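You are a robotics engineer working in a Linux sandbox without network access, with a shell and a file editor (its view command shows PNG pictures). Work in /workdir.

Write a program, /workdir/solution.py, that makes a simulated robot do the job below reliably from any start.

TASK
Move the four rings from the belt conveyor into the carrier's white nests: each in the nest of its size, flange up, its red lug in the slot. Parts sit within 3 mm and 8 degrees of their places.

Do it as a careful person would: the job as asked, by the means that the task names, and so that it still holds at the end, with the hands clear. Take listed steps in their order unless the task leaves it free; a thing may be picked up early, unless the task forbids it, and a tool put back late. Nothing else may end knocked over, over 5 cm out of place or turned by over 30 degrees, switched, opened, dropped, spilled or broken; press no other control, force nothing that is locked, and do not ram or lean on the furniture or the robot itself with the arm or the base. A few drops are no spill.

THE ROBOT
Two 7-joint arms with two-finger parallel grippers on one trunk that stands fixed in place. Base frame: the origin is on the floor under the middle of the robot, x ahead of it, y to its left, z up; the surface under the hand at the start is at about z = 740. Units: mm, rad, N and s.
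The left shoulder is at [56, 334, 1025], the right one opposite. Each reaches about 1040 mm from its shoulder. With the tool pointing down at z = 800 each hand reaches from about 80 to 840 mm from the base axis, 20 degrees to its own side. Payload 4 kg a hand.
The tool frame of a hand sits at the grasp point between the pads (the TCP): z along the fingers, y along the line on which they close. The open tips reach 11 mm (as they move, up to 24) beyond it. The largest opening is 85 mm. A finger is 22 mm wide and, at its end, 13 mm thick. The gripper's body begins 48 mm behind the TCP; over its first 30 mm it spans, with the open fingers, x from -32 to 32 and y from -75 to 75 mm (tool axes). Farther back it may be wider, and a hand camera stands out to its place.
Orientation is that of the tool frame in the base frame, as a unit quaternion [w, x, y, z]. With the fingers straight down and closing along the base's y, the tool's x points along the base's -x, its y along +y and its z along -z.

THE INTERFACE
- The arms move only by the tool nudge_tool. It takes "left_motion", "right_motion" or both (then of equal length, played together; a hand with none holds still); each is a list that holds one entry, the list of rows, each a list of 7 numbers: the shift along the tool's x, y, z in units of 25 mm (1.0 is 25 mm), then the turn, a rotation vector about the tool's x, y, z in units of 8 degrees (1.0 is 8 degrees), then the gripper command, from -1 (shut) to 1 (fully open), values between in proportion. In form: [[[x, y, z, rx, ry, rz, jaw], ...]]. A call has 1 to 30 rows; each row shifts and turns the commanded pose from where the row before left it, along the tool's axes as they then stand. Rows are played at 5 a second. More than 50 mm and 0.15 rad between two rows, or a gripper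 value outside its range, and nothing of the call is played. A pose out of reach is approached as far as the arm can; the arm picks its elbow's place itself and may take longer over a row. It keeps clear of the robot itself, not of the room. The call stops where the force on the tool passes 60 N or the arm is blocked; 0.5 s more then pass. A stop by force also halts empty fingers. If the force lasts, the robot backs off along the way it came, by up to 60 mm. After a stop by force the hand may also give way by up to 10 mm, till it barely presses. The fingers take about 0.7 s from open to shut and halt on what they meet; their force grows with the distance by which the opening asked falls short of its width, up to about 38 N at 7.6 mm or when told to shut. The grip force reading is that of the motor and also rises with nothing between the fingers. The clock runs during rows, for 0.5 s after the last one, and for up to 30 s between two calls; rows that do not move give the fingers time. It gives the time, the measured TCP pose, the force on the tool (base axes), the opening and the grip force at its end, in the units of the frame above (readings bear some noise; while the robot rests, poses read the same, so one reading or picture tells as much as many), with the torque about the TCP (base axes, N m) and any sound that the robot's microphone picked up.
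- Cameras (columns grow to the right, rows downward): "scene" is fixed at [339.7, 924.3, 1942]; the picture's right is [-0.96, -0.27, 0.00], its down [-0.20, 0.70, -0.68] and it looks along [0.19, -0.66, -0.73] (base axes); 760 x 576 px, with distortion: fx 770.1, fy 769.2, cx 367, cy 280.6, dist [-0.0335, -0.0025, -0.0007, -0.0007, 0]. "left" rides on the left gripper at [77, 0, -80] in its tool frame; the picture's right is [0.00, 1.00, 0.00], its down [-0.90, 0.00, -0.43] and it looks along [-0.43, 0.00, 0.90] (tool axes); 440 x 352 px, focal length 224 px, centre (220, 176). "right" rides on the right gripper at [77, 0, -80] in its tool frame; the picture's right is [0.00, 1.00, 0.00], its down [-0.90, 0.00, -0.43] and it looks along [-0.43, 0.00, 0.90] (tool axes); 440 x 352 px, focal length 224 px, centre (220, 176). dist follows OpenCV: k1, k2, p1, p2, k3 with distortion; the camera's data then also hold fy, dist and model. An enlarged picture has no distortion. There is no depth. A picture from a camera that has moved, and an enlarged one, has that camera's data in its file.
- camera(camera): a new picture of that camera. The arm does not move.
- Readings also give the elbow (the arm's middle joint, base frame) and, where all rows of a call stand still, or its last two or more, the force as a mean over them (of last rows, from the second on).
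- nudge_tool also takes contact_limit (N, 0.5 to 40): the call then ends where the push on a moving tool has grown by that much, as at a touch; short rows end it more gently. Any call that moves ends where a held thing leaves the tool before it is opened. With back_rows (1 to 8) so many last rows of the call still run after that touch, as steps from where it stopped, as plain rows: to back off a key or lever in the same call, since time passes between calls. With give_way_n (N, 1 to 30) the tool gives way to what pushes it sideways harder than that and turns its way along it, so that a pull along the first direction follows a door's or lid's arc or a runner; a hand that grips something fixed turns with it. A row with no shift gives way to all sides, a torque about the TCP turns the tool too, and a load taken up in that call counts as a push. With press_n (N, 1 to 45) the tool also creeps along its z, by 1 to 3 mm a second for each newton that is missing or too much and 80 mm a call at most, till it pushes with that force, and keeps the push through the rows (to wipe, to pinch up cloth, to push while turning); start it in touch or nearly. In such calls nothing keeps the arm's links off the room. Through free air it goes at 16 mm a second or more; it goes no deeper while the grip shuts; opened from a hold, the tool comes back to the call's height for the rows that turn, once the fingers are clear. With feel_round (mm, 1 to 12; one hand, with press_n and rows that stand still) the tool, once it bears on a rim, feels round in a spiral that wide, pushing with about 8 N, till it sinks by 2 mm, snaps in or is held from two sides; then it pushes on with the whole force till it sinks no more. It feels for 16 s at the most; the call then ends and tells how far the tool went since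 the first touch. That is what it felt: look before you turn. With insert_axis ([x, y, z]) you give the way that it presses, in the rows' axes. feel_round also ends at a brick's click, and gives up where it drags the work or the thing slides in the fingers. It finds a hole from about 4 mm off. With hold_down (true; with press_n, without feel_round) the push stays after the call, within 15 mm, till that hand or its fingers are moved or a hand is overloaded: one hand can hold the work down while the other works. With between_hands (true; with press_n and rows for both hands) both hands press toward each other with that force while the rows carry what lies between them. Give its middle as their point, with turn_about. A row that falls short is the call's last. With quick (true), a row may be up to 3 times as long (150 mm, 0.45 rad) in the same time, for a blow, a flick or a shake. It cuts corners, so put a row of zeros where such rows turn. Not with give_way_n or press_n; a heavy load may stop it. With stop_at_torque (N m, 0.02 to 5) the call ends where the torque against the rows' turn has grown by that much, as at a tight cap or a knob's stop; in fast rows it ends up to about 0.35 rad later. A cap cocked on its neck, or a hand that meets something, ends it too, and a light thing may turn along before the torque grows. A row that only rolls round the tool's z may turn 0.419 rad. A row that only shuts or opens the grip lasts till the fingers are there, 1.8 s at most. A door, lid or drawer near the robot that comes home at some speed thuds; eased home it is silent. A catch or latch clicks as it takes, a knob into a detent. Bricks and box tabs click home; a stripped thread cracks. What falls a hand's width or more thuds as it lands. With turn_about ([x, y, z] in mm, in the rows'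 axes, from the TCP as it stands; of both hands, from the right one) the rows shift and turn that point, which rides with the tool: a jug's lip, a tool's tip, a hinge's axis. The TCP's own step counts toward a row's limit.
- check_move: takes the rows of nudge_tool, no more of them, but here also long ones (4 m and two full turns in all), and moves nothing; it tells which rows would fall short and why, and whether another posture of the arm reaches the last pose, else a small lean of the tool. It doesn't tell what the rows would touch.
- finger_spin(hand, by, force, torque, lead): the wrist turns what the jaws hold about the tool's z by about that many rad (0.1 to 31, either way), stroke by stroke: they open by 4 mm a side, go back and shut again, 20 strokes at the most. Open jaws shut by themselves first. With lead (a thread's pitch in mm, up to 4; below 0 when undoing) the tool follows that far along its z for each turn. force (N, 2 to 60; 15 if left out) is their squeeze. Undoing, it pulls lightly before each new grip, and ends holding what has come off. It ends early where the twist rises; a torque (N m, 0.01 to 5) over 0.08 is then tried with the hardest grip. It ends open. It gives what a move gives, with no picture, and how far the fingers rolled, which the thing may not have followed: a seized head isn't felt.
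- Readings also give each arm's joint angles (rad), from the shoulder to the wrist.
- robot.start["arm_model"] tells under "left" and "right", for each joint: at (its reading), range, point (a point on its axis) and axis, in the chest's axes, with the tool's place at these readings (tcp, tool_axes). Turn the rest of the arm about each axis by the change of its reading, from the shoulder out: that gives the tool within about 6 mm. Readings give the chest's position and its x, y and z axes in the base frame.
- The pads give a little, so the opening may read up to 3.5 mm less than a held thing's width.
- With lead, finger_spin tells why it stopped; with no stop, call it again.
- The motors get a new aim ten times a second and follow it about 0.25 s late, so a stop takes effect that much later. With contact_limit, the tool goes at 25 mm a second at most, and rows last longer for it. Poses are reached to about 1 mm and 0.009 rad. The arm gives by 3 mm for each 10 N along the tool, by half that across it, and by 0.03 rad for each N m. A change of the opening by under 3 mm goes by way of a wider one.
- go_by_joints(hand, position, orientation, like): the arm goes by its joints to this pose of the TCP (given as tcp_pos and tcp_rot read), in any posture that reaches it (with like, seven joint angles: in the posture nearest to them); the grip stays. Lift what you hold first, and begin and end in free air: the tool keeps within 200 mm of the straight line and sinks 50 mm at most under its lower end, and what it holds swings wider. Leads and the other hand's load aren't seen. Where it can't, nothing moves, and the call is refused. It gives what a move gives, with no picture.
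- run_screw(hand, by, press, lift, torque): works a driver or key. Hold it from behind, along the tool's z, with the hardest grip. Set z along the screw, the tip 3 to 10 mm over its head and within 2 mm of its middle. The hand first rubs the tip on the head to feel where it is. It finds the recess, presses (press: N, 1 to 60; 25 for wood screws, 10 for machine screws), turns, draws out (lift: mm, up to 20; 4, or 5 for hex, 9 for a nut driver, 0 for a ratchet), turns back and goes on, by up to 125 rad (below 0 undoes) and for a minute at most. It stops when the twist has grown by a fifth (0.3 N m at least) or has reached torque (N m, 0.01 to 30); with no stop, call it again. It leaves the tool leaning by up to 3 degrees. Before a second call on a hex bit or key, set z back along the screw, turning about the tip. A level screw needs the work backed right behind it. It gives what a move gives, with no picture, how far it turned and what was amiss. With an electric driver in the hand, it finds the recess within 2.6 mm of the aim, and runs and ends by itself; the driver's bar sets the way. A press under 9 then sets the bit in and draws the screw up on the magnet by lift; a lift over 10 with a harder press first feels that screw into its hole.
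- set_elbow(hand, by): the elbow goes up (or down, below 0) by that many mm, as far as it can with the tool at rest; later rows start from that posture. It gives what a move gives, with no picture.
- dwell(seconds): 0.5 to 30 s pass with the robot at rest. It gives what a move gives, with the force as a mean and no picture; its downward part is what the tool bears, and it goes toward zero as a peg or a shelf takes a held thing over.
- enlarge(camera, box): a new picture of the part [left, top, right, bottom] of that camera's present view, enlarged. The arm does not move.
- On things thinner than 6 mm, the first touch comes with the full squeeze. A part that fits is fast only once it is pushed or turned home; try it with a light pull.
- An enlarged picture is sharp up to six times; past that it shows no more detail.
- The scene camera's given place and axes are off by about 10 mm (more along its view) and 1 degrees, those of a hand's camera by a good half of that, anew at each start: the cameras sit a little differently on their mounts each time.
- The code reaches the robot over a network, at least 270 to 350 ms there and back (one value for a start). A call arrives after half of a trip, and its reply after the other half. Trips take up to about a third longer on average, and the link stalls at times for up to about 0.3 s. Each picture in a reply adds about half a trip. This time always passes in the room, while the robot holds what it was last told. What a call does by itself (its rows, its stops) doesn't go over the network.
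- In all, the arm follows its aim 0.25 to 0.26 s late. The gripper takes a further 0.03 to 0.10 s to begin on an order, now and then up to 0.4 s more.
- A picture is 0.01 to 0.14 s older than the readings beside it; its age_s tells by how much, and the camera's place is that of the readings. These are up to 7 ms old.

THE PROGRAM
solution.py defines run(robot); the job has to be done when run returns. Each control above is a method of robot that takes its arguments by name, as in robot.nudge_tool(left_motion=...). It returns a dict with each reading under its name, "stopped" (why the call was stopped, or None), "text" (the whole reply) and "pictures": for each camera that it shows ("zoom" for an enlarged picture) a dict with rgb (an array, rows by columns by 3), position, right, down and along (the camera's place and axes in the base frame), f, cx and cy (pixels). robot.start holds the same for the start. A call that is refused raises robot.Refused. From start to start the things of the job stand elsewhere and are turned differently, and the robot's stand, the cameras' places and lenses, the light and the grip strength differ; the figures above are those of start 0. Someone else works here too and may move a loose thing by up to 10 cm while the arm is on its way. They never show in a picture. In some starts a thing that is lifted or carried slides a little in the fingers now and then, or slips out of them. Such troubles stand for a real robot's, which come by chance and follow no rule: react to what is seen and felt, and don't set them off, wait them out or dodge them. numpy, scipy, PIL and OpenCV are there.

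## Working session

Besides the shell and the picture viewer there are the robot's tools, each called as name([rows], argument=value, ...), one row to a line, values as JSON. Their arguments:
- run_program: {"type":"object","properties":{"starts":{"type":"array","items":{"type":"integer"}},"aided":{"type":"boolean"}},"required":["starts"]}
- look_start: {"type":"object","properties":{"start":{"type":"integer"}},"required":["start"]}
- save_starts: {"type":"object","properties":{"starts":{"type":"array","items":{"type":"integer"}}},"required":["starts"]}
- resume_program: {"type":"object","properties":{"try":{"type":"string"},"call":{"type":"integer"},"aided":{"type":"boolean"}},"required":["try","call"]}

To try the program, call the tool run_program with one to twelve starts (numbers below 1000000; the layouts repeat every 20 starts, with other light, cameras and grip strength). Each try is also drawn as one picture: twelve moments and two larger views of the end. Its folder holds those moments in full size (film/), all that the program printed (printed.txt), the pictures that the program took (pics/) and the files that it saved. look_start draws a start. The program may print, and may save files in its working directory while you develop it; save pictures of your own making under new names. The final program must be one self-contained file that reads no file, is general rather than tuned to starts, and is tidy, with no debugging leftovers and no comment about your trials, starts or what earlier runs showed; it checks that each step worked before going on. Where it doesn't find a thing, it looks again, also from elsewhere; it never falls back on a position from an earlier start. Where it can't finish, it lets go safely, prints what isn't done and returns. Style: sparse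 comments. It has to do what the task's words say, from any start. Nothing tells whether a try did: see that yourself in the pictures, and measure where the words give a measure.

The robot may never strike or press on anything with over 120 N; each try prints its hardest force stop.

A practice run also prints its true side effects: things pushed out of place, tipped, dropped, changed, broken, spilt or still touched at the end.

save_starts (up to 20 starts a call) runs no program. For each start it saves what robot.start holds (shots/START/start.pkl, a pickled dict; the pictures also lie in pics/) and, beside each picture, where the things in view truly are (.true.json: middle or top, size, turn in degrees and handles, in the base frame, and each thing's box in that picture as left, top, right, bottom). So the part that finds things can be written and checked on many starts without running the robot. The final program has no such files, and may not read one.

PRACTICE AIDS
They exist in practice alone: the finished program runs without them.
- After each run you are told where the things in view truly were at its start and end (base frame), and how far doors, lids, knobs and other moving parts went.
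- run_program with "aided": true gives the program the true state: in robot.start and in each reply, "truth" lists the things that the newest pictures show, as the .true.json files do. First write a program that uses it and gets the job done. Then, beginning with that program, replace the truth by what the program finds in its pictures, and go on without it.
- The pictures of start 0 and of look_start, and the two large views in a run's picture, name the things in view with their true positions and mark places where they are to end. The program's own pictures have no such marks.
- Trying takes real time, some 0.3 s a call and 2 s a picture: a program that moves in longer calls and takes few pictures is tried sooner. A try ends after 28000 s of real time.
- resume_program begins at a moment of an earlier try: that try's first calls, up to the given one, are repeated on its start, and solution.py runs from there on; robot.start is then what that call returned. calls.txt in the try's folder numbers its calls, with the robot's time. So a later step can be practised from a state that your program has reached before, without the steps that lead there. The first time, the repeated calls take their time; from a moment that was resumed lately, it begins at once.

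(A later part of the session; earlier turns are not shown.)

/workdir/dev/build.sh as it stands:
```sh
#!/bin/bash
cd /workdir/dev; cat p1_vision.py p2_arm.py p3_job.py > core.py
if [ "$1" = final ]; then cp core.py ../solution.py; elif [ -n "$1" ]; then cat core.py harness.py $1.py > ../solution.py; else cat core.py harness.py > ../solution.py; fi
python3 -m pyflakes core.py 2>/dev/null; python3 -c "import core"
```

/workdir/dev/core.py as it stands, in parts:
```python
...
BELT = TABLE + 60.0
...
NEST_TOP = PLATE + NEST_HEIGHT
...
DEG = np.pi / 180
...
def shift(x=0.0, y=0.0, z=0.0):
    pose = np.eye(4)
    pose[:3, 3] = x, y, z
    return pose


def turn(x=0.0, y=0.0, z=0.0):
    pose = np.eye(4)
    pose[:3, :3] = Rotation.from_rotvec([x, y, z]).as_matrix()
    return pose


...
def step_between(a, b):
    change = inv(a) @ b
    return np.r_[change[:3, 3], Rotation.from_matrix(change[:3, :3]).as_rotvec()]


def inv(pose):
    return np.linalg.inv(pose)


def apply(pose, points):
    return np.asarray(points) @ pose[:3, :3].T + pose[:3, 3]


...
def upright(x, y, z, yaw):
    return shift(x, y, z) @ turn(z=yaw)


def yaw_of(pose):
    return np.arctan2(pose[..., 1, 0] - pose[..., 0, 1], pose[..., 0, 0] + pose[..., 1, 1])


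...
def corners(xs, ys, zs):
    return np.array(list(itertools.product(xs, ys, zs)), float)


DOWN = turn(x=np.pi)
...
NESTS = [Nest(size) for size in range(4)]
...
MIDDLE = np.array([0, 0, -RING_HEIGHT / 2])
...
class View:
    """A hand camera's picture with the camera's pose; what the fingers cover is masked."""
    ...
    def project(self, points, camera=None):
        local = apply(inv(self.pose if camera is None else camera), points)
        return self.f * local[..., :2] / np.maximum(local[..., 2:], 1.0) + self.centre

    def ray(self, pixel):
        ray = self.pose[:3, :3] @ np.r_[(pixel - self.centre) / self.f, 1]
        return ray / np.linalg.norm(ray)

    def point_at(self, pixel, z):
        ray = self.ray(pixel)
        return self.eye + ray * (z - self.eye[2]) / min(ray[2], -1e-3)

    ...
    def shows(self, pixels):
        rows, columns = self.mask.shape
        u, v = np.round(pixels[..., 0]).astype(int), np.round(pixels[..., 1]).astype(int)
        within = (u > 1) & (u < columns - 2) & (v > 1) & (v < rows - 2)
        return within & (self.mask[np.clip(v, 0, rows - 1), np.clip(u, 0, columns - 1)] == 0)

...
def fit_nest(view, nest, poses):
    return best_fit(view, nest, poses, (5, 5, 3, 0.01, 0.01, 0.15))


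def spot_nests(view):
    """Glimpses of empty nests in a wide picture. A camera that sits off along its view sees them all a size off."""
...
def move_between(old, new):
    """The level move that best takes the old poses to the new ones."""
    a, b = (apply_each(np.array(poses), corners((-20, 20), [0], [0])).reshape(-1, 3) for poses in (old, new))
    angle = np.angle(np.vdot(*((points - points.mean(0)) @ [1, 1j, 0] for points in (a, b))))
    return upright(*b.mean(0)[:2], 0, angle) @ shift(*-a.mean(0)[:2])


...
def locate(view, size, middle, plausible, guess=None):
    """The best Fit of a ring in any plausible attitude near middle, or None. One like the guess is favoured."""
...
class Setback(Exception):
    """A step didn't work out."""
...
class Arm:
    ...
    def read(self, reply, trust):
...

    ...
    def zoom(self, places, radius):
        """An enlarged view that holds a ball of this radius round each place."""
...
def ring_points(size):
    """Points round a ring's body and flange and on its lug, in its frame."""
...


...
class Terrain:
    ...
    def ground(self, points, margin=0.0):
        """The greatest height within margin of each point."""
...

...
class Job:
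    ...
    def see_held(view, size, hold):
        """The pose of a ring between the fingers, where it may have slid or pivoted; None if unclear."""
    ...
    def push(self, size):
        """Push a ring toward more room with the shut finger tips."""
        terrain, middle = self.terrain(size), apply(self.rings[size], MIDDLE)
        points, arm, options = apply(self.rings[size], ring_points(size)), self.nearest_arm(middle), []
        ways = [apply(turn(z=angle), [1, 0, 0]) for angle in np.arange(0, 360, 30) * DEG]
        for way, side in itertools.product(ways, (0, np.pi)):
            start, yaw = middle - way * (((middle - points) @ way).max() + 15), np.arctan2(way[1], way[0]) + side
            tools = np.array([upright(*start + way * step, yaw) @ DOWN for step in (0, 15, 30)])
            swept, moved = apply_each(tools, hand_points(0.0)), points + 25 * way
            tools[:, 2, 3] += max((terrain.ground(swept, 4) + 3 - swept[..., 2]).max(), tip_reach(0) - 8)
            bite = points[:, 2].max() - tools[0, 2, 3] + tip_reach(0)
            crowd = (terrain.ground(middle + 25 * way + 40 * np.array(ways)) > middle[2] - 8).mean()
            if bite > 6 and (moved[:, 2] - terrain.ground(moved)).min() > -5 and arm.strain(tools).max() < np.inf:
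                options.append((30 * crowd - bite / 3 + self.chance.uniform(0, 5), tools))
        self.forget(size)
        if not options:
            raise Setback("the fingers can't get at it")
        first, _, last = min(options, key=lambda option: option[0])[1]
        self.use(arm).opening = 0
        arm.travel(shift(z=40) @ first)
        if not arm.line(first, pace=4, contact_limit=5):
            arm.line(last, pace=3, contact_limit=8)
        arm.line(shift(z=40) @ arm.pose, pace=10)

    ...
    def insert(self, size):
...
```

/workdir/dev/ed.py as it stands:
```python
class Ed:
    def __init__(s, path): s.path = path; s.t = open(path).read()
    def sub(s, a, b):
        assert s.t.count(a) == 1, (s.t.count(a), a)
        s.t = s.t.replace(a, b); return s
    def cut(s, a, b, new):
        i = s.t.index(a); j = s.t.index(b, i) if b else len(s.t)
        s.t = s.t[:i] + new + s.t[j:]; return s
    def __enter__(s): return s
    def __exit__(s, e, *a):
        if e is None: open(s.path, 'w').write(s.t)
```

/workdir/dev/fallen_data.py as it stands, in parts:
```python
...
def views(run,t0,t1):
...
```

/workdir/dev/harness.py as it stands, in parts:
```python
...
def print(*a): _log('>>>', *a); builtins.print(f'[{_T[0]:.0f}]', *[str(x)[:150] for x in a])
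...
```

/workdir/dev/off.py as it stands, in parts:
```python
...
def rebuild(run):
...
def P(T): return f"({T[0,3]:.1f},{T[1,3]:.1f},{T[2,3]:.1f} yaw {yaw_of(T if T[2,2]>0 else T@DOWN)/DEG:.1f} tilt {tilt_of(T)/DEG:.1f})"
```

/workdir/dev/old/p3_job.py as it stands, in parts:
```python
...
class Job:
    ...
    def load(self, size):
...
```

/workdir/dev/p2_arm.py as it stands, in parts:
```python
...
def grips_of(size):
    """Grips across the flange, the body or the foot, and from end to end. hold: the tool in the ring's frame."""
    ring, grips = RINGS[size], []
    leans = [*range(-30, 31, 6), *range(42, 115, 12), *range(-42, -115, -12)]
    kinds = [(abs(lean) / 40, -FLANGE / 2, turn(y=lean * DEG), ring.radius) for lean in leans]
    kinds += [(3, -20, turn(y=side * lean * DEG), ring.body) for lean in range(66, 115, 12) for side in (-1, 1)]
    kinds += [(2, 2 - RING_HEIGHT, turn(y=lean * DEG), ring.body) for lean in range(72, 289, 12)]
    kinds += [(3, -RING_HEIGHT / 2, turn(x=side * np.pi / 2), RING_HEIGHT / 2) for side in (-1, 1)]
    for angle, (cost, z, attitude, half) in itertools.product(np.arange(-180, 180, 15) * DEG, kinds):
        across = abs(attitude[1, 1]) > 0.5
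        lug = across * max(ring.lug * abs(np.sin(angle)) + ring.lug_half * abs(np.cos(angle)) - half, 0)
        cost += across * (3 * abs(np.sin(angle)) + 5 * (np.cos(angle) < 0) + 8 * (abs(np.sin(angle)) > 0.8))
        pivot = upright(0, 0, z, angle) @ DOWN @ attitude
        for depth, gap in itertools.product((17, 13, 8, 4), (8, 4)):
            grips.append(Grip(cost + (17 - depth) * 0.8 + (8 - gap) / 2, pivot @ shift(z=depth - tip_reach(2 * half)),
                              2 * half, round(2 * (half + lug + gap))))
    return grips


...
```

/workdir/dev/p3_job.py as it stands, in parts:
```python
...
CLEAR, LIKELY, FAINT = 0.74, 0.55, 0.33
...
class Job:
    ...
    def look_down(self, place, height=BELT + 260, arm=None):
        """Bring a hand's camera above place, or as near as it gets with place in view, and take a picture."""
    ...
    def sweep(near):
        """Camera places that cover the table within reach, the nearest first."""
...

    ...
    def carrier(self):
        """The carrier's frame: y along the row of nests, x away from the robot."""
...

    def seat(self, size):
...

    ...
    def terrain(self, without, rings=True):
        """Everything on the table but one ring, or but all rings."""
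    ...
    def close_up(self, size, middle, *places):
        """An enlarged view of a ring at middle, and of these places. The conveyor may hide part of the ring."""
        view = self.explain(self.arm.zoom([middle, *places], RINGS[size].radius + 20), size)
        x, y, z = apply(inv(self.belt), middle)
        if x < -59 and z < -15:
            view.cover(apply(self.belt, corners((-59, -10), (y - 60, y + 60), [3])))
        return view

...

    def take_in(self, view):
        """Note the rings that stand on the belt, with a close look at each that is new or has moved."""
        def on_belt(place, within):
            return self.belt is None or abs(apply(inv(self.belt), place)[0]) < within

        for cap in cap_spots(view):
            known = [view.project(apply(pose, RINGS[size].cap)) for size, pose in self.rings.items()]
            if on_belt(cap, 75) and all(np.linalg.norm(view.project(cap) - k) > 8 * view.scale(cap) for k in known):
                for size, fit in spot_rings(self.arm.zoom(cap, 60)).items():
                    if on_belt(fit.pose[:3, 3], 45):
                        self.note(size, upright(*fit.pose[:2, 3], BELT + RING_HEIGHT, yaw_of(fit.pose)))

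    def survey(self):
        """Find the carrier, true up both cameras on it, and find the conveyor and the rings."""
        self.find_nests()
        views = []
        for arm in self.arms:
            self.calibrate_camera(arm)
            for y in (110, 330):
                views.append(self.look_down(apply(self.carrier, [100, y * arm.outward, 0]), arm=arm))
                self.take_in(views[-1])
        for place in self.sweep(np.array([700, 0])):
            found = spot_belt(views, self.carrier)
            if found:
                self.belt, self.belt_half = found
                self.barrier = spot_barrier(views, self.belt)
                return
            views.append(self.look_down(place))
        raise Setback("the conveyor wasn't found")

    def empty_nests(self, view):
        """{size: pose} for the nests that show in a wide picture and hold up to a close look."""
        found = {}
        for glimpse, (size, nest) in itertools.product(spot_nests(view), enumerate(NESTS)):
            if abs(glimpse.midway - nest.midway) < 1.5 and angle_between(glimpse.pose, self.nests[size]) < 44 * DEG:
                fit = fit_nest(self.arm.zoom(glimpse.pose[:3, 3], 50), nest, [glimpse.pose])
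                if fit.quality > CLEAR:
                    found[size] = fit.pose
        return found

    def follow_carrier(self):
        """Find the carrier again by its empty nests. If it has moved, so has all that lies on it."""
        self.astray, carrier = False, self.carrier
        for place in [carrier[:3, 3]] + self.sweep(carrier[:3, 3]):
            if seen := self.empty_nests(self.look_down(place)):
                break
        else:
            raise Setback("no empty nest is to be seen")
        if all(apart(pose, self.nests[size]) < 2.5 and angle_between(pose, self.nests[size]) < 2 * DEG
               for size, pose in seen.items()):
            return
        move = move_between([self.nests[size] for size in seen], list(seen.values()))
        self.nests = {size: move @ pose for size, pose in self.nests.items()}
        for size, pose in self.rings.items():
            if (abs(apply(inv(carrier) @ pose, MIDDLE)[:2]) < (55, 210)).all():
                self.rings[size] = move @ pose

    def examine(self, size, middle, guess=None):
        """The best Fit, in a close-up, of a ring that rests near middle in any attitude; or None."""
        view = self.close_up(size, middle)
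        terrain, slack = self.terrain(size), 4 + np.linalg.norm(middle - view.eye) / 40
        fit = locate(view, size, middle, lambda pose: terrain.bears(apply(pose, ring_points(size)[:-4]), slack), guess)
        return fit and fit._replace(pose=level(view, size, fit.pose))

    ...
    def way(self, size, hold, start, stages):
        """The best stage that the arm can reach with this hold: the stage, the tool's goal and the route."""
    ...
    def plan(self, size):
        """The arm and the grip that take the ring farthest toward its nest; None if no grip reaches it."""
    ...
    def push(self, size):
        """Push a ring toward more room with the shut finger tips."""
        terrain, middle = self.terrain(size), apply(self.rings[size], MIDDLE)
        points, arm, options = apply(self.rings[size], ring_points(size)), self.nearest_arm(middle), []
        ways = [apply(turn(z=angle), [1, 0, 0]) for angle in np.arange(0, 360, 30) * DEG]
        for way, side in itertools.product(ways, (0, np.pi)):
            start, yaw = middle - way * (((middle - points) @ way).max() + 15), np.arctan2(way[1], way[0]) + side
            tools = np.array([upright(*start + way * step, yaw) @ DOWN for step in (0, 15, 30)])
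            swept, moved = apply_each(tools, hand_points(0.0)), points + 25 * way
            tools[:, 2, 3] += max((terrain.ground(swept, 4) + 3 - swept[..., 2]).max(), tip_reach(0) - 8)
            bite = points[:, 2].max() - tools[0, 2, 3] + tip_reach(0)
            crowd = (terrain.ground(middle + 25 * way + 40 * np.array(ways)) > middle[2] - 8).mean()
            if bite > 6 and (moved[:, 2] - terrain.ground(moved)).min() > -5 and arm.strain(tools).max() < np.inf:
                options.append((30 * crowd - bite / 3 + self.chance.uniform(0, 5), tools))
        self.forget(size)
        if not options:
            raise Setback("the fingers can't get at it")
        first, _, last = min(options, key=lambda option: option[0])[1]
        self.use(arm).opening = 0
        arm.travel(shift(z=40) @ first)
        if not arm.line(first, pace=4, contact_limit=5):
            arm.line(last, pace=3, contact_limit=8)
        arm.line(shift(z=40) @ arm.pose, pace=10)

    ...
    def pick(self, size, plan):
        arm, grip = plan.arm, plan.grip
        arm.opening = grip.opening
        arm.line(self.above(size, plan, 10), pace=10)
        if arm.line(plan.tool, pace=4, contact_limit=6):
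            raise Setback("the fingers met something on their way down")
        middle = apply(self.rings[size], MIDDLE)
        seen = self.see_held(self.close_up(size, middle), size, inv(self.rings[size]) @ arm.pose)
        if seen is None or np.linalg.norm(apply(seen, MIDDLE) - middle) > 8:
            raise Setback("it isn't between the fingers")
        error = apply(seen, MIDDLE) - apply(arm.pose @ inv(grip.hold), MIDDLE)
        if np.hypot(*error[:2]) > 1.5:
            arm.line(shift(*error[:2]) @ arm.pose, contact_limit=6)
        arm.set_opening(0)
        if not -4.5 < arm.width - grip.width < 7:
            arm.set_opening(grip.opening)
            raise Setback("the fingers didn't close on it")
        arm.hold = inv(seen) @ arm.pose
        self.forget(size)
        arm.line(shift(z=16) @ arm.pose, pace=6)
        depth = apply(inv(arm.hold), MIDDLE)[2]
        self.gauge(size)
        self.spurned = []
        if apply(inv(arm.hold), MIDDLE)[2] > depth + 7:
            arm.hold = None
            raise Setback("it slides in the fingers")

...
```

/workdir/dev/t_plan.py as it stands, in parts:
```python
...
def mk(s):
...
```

View /tmp/m.png

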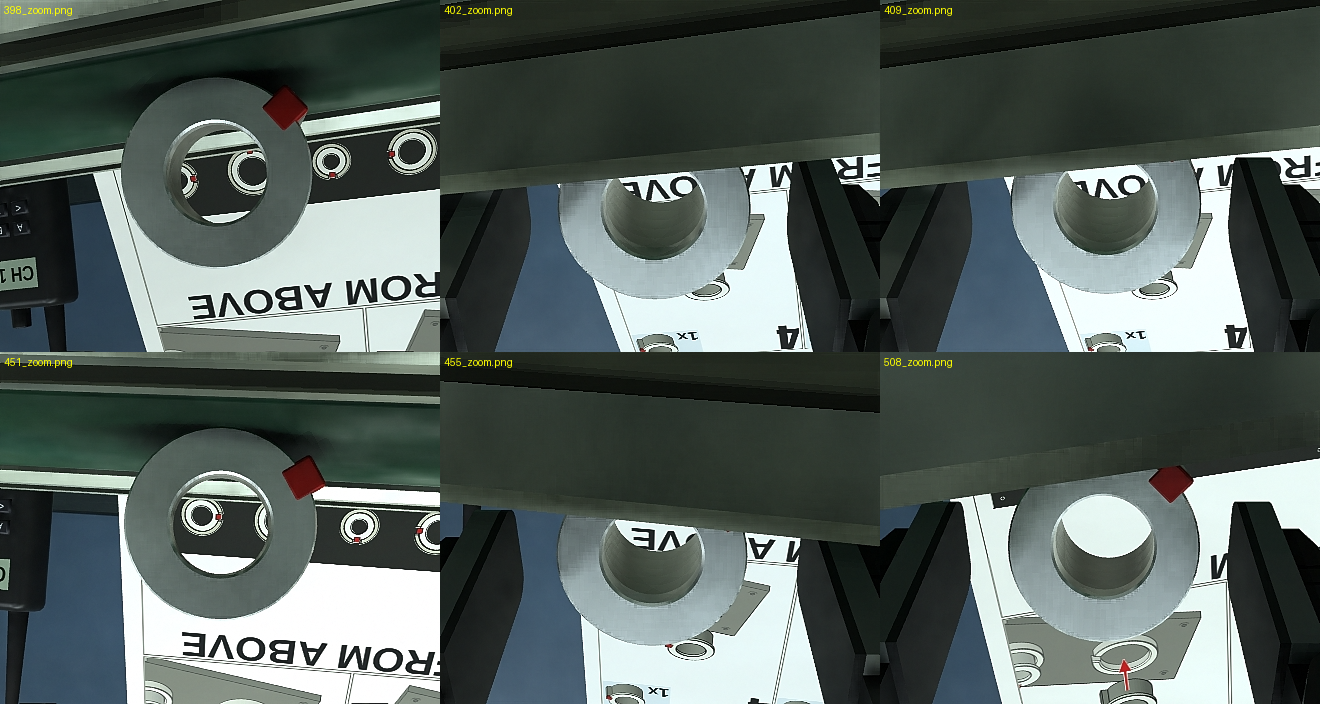

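```bash
cd /workdir/dev; cat > /tmp/t.py <<'EOF'
import sys; sys.path.insert(0,'/workdir/dev')
from off import *
job,pic=rebuild('040_start712')
for n,size in ((111,3),(113,2),(165,3)):
    v=pic(n,'right'); T=job.nests[size]
    c=v.point_at(np.array(v.mask.shape[::-1])/2,NEST_TOP)
    T=upright(*c,yaw_of(T))
    print(n,[(a,round(float(fit_nest(v,NESTS[size],[T@turn(z=a*DEG)]).quality),2)) for a in (0,5,10,20,45,90,120,180,-60)])
job,pic=rebuild('040_start721')
for a,bs in ((398,(402,409,417,424,431)),(451,(455,463,470,477,484)),(504,(508,))):
    v=pic(a,'right'); d=np.linalg.norm
    best=None
    for dist in (110,130,150,170):
        f=locate(v,0,v.eye+dist*v.ray(np.array(v.mask.shape[::-1])/2),lambda p:True)
        if f and (best is None or f.merit>best.merit): best=f
    ring=best.pose; print(a,round(best.quality,2),P(ring),apply(inv(job.belt)@ring,MIDDLE))
    for b in bs:
        out=[]
        for cover in (0,1):
            v=pic(b,'right'); v=View(dict(rgb=v.rgb,f=v.f,cx=v.centre[0]+.5,cy=v.centre[1]+.5),v.tool,inv(v.tool)@v.pose,58)
            e=apply(inv(job.belt),v.eye); y=apply(inv(job.belt)@ring,MIDDLE)[1]
            if cover: v.cover(apply(job.belt, corners([-59], (y - 60, y + 60), (-40, 5))))
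            s=Job.see_held(v,0,inv(ring)@v.tool)
            out.append(None if s is None else (step_between(ring,s)*[1,1,1,57,57,57]).round(1).tolist())
        print('  ',b,e,out)
EOF
python3 /tmp/t.py
```

```text
111 [(0, 0.93), (5, 0.94), (10, 0.85), (20, 0.87), (45, 0.81), (90, 0.75), (120, 0.77), (180, 0.85), (-60, 0.78)]
113 [(0, 0.97), (5, 0.97), (10, 0.97), (20, 0.87), (45, 0.84), (90, 0.77), (120, 0.8), (180, 0.82), (-60, 0.8)]
165 [(0, 0.93), (5, 0.93), (10, 0.85), (20, 0.9), (45, 0.81), (90, 0.77), (120, 0.77), (180, 0.83), (-60, 0.79)]
398 1.02 (557.0,111.0,819.4 yaw 117.0 tilt 84.7) [ 6.2  2.3 17.9]
   402 [-123.9   35.5  -11.6] [[12.9, 2.4, 2.8, -10.9, 114.1, 61.2], [-1.4, -1.2, 1.4, 0.7, -1.2, 2.0]]
   409 [-125.2   34.2  -12.1] [None, [-1.2, -0.2, 0.5, 0.3, -2.0, 0.8]]
   417 [-125.1   32.4   -9.9] [None, [-1.1, -0.4, 1.9, 0.1, -1.2, -1.0]]
   424 [-123.    35.5   -9.6] [None, [-0.9, -0.9, -0.8, 0.7, -1.1, 3.5]]
   431 [-123.    36.   -10.1] [None, [-2.1, -2.0, 0.6, 0.7, -1.7, 8.4]]
451 1.02 (555.1,86.1,818.7 yaw 48.7 tilt 91.3) [  4.4 -21.9  19.1]
   455 [-128.    -0.9  -12.2] [None, [-1.0, -2.3, -1.1, 6.2, -4.5, 4.2]]
   463 [-126.8   -4.   -14.9] [None, [-1.2, -1.0, -0.4, 8.8, -6.4, 3.8]]
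   470 [-126.9   -2.5  -13.3] [None, [2.4, 2.4, 2.1, -20.5, 11.9, 0.1]]
   477 [-125.1   -2.9  -13.9] [None, [-0.9, -1.9, -1.8, 9.9, -4.3, 0.2]]
   484 [-129.1   -2.6  -11.3] [None, [-0.6, -1.8, -0.1, 5.6, -4.5, 9.7]]
504 1.0 (578.4,87.7,820.5 yaw 126.8 tilt 84.1) [ 27.8 -18.   18.7]
   508 [-107.8  -11.3    1.3] [[0.3, 0.9, 0.7, -0.2, -0.2, 0.1], [0.3, 0.9, 0.8, -0.3, -0.3, 0.8]]
```

```bash
cd /workdir/dev
cat > /tmp/e3.py <<'EOF'
import sys; sys.path.insert(0,'/workdir/dev')
from ed import Ed
s=open('/workdir/dev/p3_job.py').read()
a=s.index('    def empty_nests(self, view):'); b=s.index('    def examine(self')
s=s[:a]+'''    def follow_carrier(self):
        """Find the carrier again by its empty nests. If it has moved, so has all that lies on it."""
        self.astray, carrier = False, self.carrier
        seen = self.empty_nests(1)
        if not seen:
            raise Setback("no empty nest is to be seen")
        move = move_between([self.nests[size] for size in seen], list(seen.values()))
        self.nests = {size: seen.get(size, move @ pose) for size, pose in self.nests.items()}
        for size, pose in self.rings.items():
            if (abs(apply(inv(carrier) @ pose, MIDDLE)[:2]) < (55, 210)).all():
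                self.rings[size] = move @ pose

'''+s[b:]
open('/workdir/dev/p3_job.py','w').write(s)
with Ed('/workdir/dev/p3_job.py') as e:
    e.sub('''    def take_in(self, view):''', '''    def empty_nests(self, wanted):
        """{size: pose} for the empty nests that show whole, each from a close look; wanted of them if possible."""
        found, middle = {}, self.carrier[:3, 3]
        for place in [middle] + self.sweep(middle):
            view = self.look_down(place)
            for glimpse, (size, nest) in itertools.product(spot_nests(view), enumerate(NESTS)):
                whole = view.shows(view.project(apply(glimpse.pose, 1.2 * nest.points))).all()
                if whole and size not in found and abs(glimpse.midway - nest.midway) < 1.5:
                    fit = fit_nest(self.arm.zoom(glimpse.pose[:3, 3], 50), nest, [glimpse.pose])
                    if fit.quality > CLEAR:
                        found[size] = upright(*fit.pose[:2, 3], NEST_TOP, yaw_of(fit.pose))
            if len(found) >= wanted:
                break
        return found

    def take_in(self, view):''')
    e.sub('''                self.take_in(views[-1])
        for place in self.sweep(np.array([700, 0])):''', '''                self.take_in(views[-1])
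        self.nests.update(self.empty_nests(4))
        for place in self.sweep(np.array([700, 0])):''')
    e.sub('''        x, y, z = apply(inv(self.belt), middle)
        if x < -59 and z < -15:
            view.cover(apply(self.belt, corners((-59, -10), (y - 60, y + 60), [3])))
''', '''        (x, y, z), eye = apply(inv(self.belt), [middle, view.eye])
        if x < -59 and z < -15:
            view.cover(apply(self.belt, corners((-59, -10), (y - 60, y + 60), [3])))
        elif eye[0] < -59 < x and eye[2] < 20:
            view.cover(apply(self.belt, corners([-59], (y + eye[1]) / 2 + [-60, 60], (-40, 5))))
''')
    e.sub('''        if seen is None or np.linalg.norm(apply(seen, MIDDLE) - middle) > 8:
''', '''        if seen is None and len(self.spurned) > 1:  # plain from above, but hidden from here: go by feel
            seen = self.rings[size]
        if seen is None or np.linalg.norm(apply(seen, MIDDLE) - middle) > 8:
''')
EOF
python3 /tmp/e3.py; ./build.sh
cat > t_stuck.py <<'EOF'
"""Resting poses all over the work area: is there a grip, or else a push?"""
import time
from off import *
from t_plan import mk
class Stop(Exception): pass
def has_push(job,size):
    keep=dict(job.rings)
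    def use(arm): raise Stop
    job.use=use
    try: job.push(size)
    except Stop: return True
    except Setback: return False
    finally: job.rings=keep; del job.use
def rest(job,size,rng,zone):
    T=job.terrain(size); pts=ring_points(size)
    while True:
        kind=rng.choice(['up','down','lie','lie'])
        att={'up':np.eye(4),'down':DOWN,'lie':turn(y=84.3*DEG)@turn(z=rng.uniform(50,310)*DEG)}[kind]
        if zone=='end': p=apply(job.belt,[rng.uniform(-35,35),job.barrier+rng.uniform(-20,40),0])
        elif zone=='belt': p=apply(job.belt,[rng.uniform(-45,45),rng.uniform(-340,370),0])
        elif zone=='gap': p=apply(job.belt,[rng.uniform(-125,-75),rng.uniform(-370,370),0])
        else: p=apply(job.carrier,[rng.uniform(-60,60),rng.uniform(-220,220),0])
        pose=upright(*p[:2],0,rng.uniform(0,7))@att@shift(*-MIDDLE)
        q=apply(pose,pts); z=(T.ground(q)-q[:,2]).max(); pose=shift(z=z)@pose; q=apply(pose,pts)
        floor=T.ground(apply(pose,MIDDLE)[None])[0]
        if q[:,2].min()-floor<3.5 and floor<BELT+4 and floor not in [r[2,3] for r in job.rings.values()]: return kind,pose
if __name__=='__main__':
    rng=np.random.default_rng(int(sys.argv[1])); N=int(sys.argv[2])
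    for zone in sys.argv[3:]:
        n=dict(grip=0,push=0,stuck=0); t0=time.time()
        for i in range(N):
            s=int(rng.integers(20)); job=mk(s); job.barrier=-359; size=int(rng.integers(4))
            for k in range(size): job.rings[k]=job.seat(k)
            kind,pose=rest(job,size,rng,zone); job.rings[size]=shift(*rng.normal(0,1,3))@pose
            r='grip' if job.plan(size) else 'push' if has_push(job,size) else 'stuck'; n[r]+=1
            if r=='stuck': print('  stuck',s,size,kind,P(pose),apply(inv(job.belt)@pose,MIDDLE).round(),flush=True)
        print(zone,n,round(time.time()-t0),flush=True)
EOF
(OMP_NUM_THREADS=1 timeout 560 python3 t_stuck.py 1 70 end belt > /tmp/a.txt 2>&1 &); OMP_NUM_THREADS=1 timeout 560 python3 t_stuck.py 2 70 gap plate > /tmp/b.txt 2>&1; sleep 5; cat /tmp/a.txt /tmp/b.txt
```

```text
end {'grip': 70, 'push': 0, 'stuck': 0} 68
belt {'grip': 70, 'push': 0, 'stuck': 0} 54
gap {'grip': 69, 'push': 1, 'stuck': 0} 82
plate {'grip': 70, 'push': 0, 'stuck': 0} 76
```

```bash
cd /workdir/dev
python3 - <<'EOF'
s=open('t_stuck.py').read()
s=s.replace("""not in [r[2,3] for r in job.rings.values()]: return kind,pose""","""not in [r[2,3] for r in job.rings.values()]:
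            for _ in range(3):
                a=rng.uniform(0,7); d=shift(np.cos(a),np.sin(a))
                for _ in range(45):
                    q=apply(d@pose,pts)
                    if (q[:,2]-T.ground(q,-2)).min()<-3.5 or T.ground(apply(d@pose,MIDDLE)[None])[0]<floor-4: break
                    pose=d@pose
            return kind,pose""")
open('t_stuck.py','w').write(s)
EOF
(OMP_NUM_THREADS=1 timeout 560 python3 t_stuck.py 1 350 end > /tmp/a.txt 2>&1 &); OMP_NUM_THREADS=1 timeout 560 python3 t_stuck.py 2 120 gap plate belt > /tmp/b.txt 2>&1; sleep 20; cat /tmp/a.txt /tmp/b.txt
```

```text
end {'grip': 342, 'push': 8, 'stuck': 0} 346
  stuck 9 0 down (487.2,-275.1,740.0 yaw -34.5 tilt 180.0) [ -78. -275.  -43.]
gap {'grip': 119, 'push': 0, 'stuck': 1} 162
plate {'grip': 120, 'push': 0, 'stuck': 0} 125
  stuck 8 2 down (721.3,3.6,803.0 yaw 30.5 tilt 180.0) [  6. -46.  20.]
  stuck 11 1 down (775.5,-23.9,803.0 yaw 83.5 tilt 180.0) [61. 76. 20.]
belt {'grip': 118, 'push': 0, 'stuck': 2} 103
```

```bash
cd /workdir/dev
cat > /tmp/e4.py <<'EOF'
import sys; sys.path.insert(0,'/workdir/dev')
from ed import Ed
with Ed('/workdir/dev/p3_job.py') as e:
    e.sub('''        for way, side in itertools.product(ways, (0, np.pi)):
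            start, yaw = middle - way * (((middle - points) @ way).max() + 15), np.arctan2(way[1], way[0]) + side
''', '''        for way, side, aside in itertools.product(ways, (0, np.pi), (0, -10, 10)):
            start = middle - way * (((middle - points) @ way).max() + 15) + np.cross(way, [0, 0, aside])
            yaw = np.arctan2(way[1], way[0]) + side
''')
    e.sub('''            if bite > 6 and (moved''', '''            if bite > 4 and (moved''')
    e.sub('''options.append((30 * crowd - bite / 3 + self.chance.uniform(0, 5), tools))''',
          '''options.append((30 * crowd + (abs(aside) - bite) / 3 + self.chance.uniform(0, 5), tools))''')
with Ed('/workdir/dev/p2_arm.py') as e:
    e.sub('''        for depth, gap in itertools.product((17, 13, 8, 4), (8, 4)):
''', '''        for depth, gap in itertools.product((17, 13, 8, 4) + (() if across else (-1, -6)), (8, 4)):
''')
EOF
python3 /tmp/e4.py; ./build.sh
cat > /tmp/t.py <<'EOF'
import sys; sys.path.insert(0,'/workdir/dev')
from t_stuck import *
job=mk(2); job.belt,job.belt_half,job.barrier,job.nests,rings=pickle.load(open('case722.pkl','rb'))
for dz in (0,-2,-4,-6):
  for dx,dy in ((0,0),(2,0),(0,-2),(2,-2)):
    job.rings={**rings,0:shift(dx,dy,dz)@rings[0]}
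    p=job.plan(0)
    print(dx,dy,dz,p and (p.arm.side,round(p.grip.cost,1),p.grip.width,P(p.tool)),has_push(job,0))
EOF
python3 /tmp/t.py;  OMP_NUM_THREADS=1 timeout 500 python3 t_stuck.py 2 120 gap plate belt
```

```text
0 0 0 ('right', np.float64(21.4), 34.0, '(647.2,-455.8,851.8 yaw 3.8 tilt 172.2)') True
2 0 0 ('right', np.float64(21.4), 34.0, '(641.7,-456.3,851.7 yaw 3.4 tilt 171.8)') True
0 -2 0 ('right', np.float64(21.4), 34.0, '(647.2,-457.8,851.8 yaw 3.8 tilt 172.2)') True
2 -2 0 ('right', np.float64(21.4), 34.0, '(641.7,-458.3,851.7 yaw 3.4 tilt 171.8)') True
0 0 -2 ('right', np.float64(21.4), 34.0, '(647.2,-455.8,849.8 yaw 3.8 tilt 172.2)') True
2 0 -2 ('right', np.float64(21.4), 34.0, '(649.2,-455.8,849.8 yaw 3.8 tilt 172.2)') True
0 -2 -2 ('right', np.float64(21.4), 34.0, '(647.2,-457.8,849.8 yaw 3.8 tilt 172.2)') True
2 -2 -2 ('right', np.float64(21.4), 34.0, '(649.2,-457.8,849.8 yaw 3.8 tilt 172.2)') True
0 0 -4 None True
2 0 -4 None True
0 -2 -4 None True
2 -2 -4 None True
0 0 -6 None True
2 0 -6 None False
0 -2 -6 None True
2 -2 -6 None True
  stuck 9 0 down (487.2,-275.1,740.0 yaw -34.5 tilt 180.0) [ -78. -275.  -43.]
gap {'grip': 119, 'push': 0, 'stuck': 1} 142
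plate {'grip': 120, 'push': 0, 'stuck': 0} 117
  stuck 8 2 down (721.3,3.6,803.0 yaw 30.5 tilt 180.0) [  6. -46.  20.]
  stuck 11 1 down (775.5,-23.9,803.0 yaw 83.5 tilt 180.0) [61. 76. 20.]
belt {'grip': 118, 'push': 0, 'stuck': 2} 118
```

```bash
cd /workdir/dev
sed -i 's/(() if across else (-1, -6))/(() if across else (-2, -8))/' p2_arm.py
sed -i 's/(moved\[:, 2\] - terrain.ground(moved)).min() > -5 and arm.strain(tools).max() < np.inf:/(moved[:, 2] - terrain.ground(moved, -3)).min() > -5 and arm.strain(tools).max() < np.inf:/' p3_job.py; ./build.sh; awk 'length>120' core.py
python3 /tmp/t.py | cut -c1-120; (OMP_NUM_THREADS=1 timeout 500 python3 t_stuck.py 5 110 gap plate belt end > /tmp/a.txt 2>&1 &) ; OMP_NUM_THREADS=1 timeout 500 python3 t_stuck.py 2 120 gap plate belt; sleep 45; cat /tmp/a.txt
```

```text
0 0 0 ('right', np.float64(23.0), 34.0, '(639.4,-456.4,853.7 yaw 3.4 tilt 171.8)') True
2 0 0 ('right', np.float64(23.0), 34.0, '(641.4,-456.4,853.7 yaw 3.4 tilt 171.8)') True
0 -2 0 ('right', np.float64(23.0), 34.0, '(639.4,-458.4,853.7 yaw 3.4 tilt 171.8)') True
2 -2 0 ('right', np.float64(23.0), 34.0, '(641.4,-458.4,853.7 yaw 3.4 tilt 171.8)') True
0 0 -2 ('right', np.float64(23.0), 34.0, '(647.5,-455.9,851.7 yaw 3.8 tilt 172.2)') True
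2 0 -2 ('right', np.float64(23.0), 34.0, '(641.4,-456.4,851.7 yaw 3.4 tilt 171.8)') True
0 -2 -2 ('right', np.float64(23.0), 34.0, '(647.5,-457.9,851.7 yaw 3.8 tilt 172.2)') True
2 -2 -2 ('right', np.float64(23.0), 34.0, '(641.4,-458.4,851.7 yaw 3.4 tilt 171.8)') True
0 0 -4 ('right', np.float64(23.0), 34.0, '(647.5,-455.9,849.7 yaw 3.8 tilt 172.2)') True
2 0 -4 ('right', np.float64(23.0), 34.0, '(649.5,-455.9,849.7 yaw 3.8 tilt 172.2)') True
0 -2 -4 ('right', np.float64(23.0), 34.0, '(647.5,-457.9,849.7 yaw 3.8 tilt 172.2)') True
2 -2 -4 ('right', np.float64(23.0), 34.0, '(649.5,-457.9,849.7 yaw 3.8 tilt 172.2)') True
0 0 -6 None True
2 0 -6 None False
0 -2 -6 None True
2 -2 -6 None True
gap {'grip': 119, 'push': 1, 'stuck': 0} 155
plate {'grip': 120, 'push': 0, 'stuck': 0} 119
  stuck 8 2 down (721.3,3.6,803.0 yaw 30.5 tilt 180.0) [  6. -46.  20.]
  stuck 11 1 down (775.5,-23.9,803.0 yaw 83.5 tilt 180.0) [61. 76. 20.]
belt {'grip': 118, 'push': 0, 'stuck': 2} 118
gap {'grip': 109, 'push': 1, 'stuck': 0} 135
plate {'grip': 110, 'push': 0, 'stuck': 0} 108
belt {'grip': 110, 'push': 0, 'stuck': 0} 108
```

```bash
cd /workdir/dev && ls -la && cat build.sh && wc -l p1_vision.py p2_arm.py p3_job.py harness.py
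```

```text
total 832
drwxr-xr-x 3 agent agent  4096 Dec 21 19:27 .
drwxr-xr-x 7 agent agent  4096 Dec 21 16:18 ..
-rw-r--r-- 1 agent agent  1502 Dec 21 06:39 ba0.py
-rw-r--r-- 1 agent agent  3355 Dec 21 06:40 ba1.py
-rw-r--r-- 1 agent agent  2769 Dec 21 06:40 ba2.py
-rwxr-xr-x 1 agent agent   314 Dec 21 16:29 build.sh
-rw-r--r-- 1 agent agent  1310 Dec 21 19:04 case722.pkl
-rw-r--r-- 1 agent agent 81031 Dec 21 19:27 core.py
-rw-r--r-- 1 agent agent   777 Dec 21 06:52 dbg.py
-rw-r--r-- 1 agent agent  1029 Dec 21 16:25 dragtest.py
-rw-r--r-- 1 agent agent   985 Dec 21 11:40 drop.py
-rw-r--r-- 1 agent agent  1651 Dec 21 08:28 ds.py
-rw-r--r-- 1 agent agent   442 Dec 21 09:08 ed.py
-rw-r--r-- 1 agent agent  1904 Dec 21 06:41 explore_head.py
-rw-r--r-- 1 agent agent  1640 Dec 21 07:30 fallen_data.py
-rw-r--r-- 1 agent agent 76511 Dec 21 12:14 final_v4.py
-rw-r--r-- 1 agent agent 77753 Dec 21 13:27 final_v5.py
-rw-r--r-- 1 agent agent 80500 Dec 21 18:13 final_v6.py
-rw-r--r-- 1 agent agent  6764 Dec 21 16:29 harness.py
-rw-r--r-- 1 agent agent  1069 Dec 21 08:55 lg.py
-rw-r--r-- 1 agent agent  1005 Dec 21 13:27 meas.py
-rw-r--r-- 1 agent agent   554 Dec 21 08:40 mkref.py
-rw-r--r-- 1 agent agent   490 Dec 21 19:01 mont.py
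-rw-r--r-- 1 agent agent  1155 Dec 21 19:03 off.py
drwxr-xr-x 2 agent agent  4096 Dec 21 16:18 old
-rw-r--r-- 1 agent agent 31194 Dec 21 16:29 p1_vision.py
-rw-r--r-- 1 agent agent 29015 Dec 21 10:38 p1_vision_v3.py
-rw-r--r-- 1 agent agent 29115 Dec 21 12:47 p1_vision_v4.py
-rw-r--r-- 1 agent agent 30818 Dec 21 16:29 p1_vision_v5.py
-rw-r--r-- 1 agent agent 16559 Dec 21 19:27 p2_arm.py
-rw-r--r-- 1 agent agent 16717 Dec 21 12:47 p2_arm_v4.py
-rw-r--r-- 1 agent agent 16528 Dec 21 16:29 p2_arm_v5.py
-rw-r--r-- 1 agent agent 33278 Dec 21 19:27 p3_job.py
-rw-r--r-- 1 agent agent 30308 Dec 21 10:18 p3_job_v3.py
-rw-r--r-- 1 agent agent 30679 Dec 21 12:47 p3_job_v4.py
-rw-r--r-- 1 agent agent 30407 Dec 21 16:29 p3_job_v5.py
-rw-r--r-- 1 agent agent  1342 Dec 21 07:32 probe.py
-rw-r--r-- 1 agent agent   295 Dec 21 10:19 pushtest.py
-rw-r--r-- 1 agent agent  1428 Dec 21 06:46 rect.py
-rw-r--r-- 1 agent agent  1605 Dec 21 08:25 rv.py
-rw-r--r-- 1 agent agent   981 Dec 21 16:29 shove.py
-rw-r--r-- 1 agent agent   539 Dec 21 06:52 t1.py
-rw-r--r-- 1 agent agent   784 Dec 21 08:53 t_bar.py
-rw-r--r-- 1 agent agent  1243 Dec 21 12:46 t_cal.py
-rw-r--r-- 1 agent agent  2811 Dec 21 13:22 t_cal2.py
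-rw-r--r-- 1 agent agent   598 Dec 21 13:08 t_cal3.py
-rw-r--r-- 1 agent agent  1899 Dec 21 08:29 t_cand.py
-rw-r--r-- 1 agent agent  1480 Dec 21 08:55 t_fall.py
-rw-r--r-- 1 agent agent  1630 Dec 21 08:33 t_feat.py
-rw-r--r-- 1 agent agent   536 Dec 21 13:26 t_first.py
-rw-r--r-- 1 agent agent  1404 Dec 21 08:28 t_geo.py
-rw-r--r-- 1 agent agent  1046 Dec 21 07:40 t_loc.py
-rw-r--r-- 1 agent agent  1443 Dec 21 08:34 t_loc2.py
-rw-r--r-- 1 agent agent   448 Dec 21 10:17 t_low.py
-rw-r--r-- 1 agent agent  1342 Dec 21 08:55 t_plan.py
-rw-r--r-- 1 agent agent    35 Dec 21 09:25 t_rail.py
-rw-r--r-- 1 agent agent  1052 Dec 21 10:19 t_route.py
-rw-r--r-- 1 agent agent  1305 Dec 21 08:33 t_sc.py
-rw-r--r-- 1 agent agent  1487 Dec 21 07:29 t_scan.py
-rw-r--r-- 1 agent agent   684 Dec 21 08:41 t_seed.py
-rw-r--r-- 1 agent agent   674 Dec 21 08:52 t_spot.py
-rw-r--r-- 1 agent agent  1675 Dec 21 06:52 t_start.py
-rw-r--r-- 1 agent agent  2372 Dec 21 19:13 t_stuck.py
-rw-r--r-- 1 agent agent  1152 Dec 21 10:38 t_yaw.py
#!/bin/bash
cd /workdir/dev; cat p1_vision.py p2_arm.py p3_job.py > core.py
if [ "$1" = final ]; then cp core.py ../solution.py; elif [ -n "$1" ]; then cat core.py harness.py $1.py > ../solution.py; else cat core.py harness.py > ../solution.py; fi
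python3 -m pyflakes core.py 2>/dev/null; python3 -c "import core"
  658 p1_vision.py
  315 p2_arm.py
  628 p3_job.py
   92 harness.py
 1693 total
```

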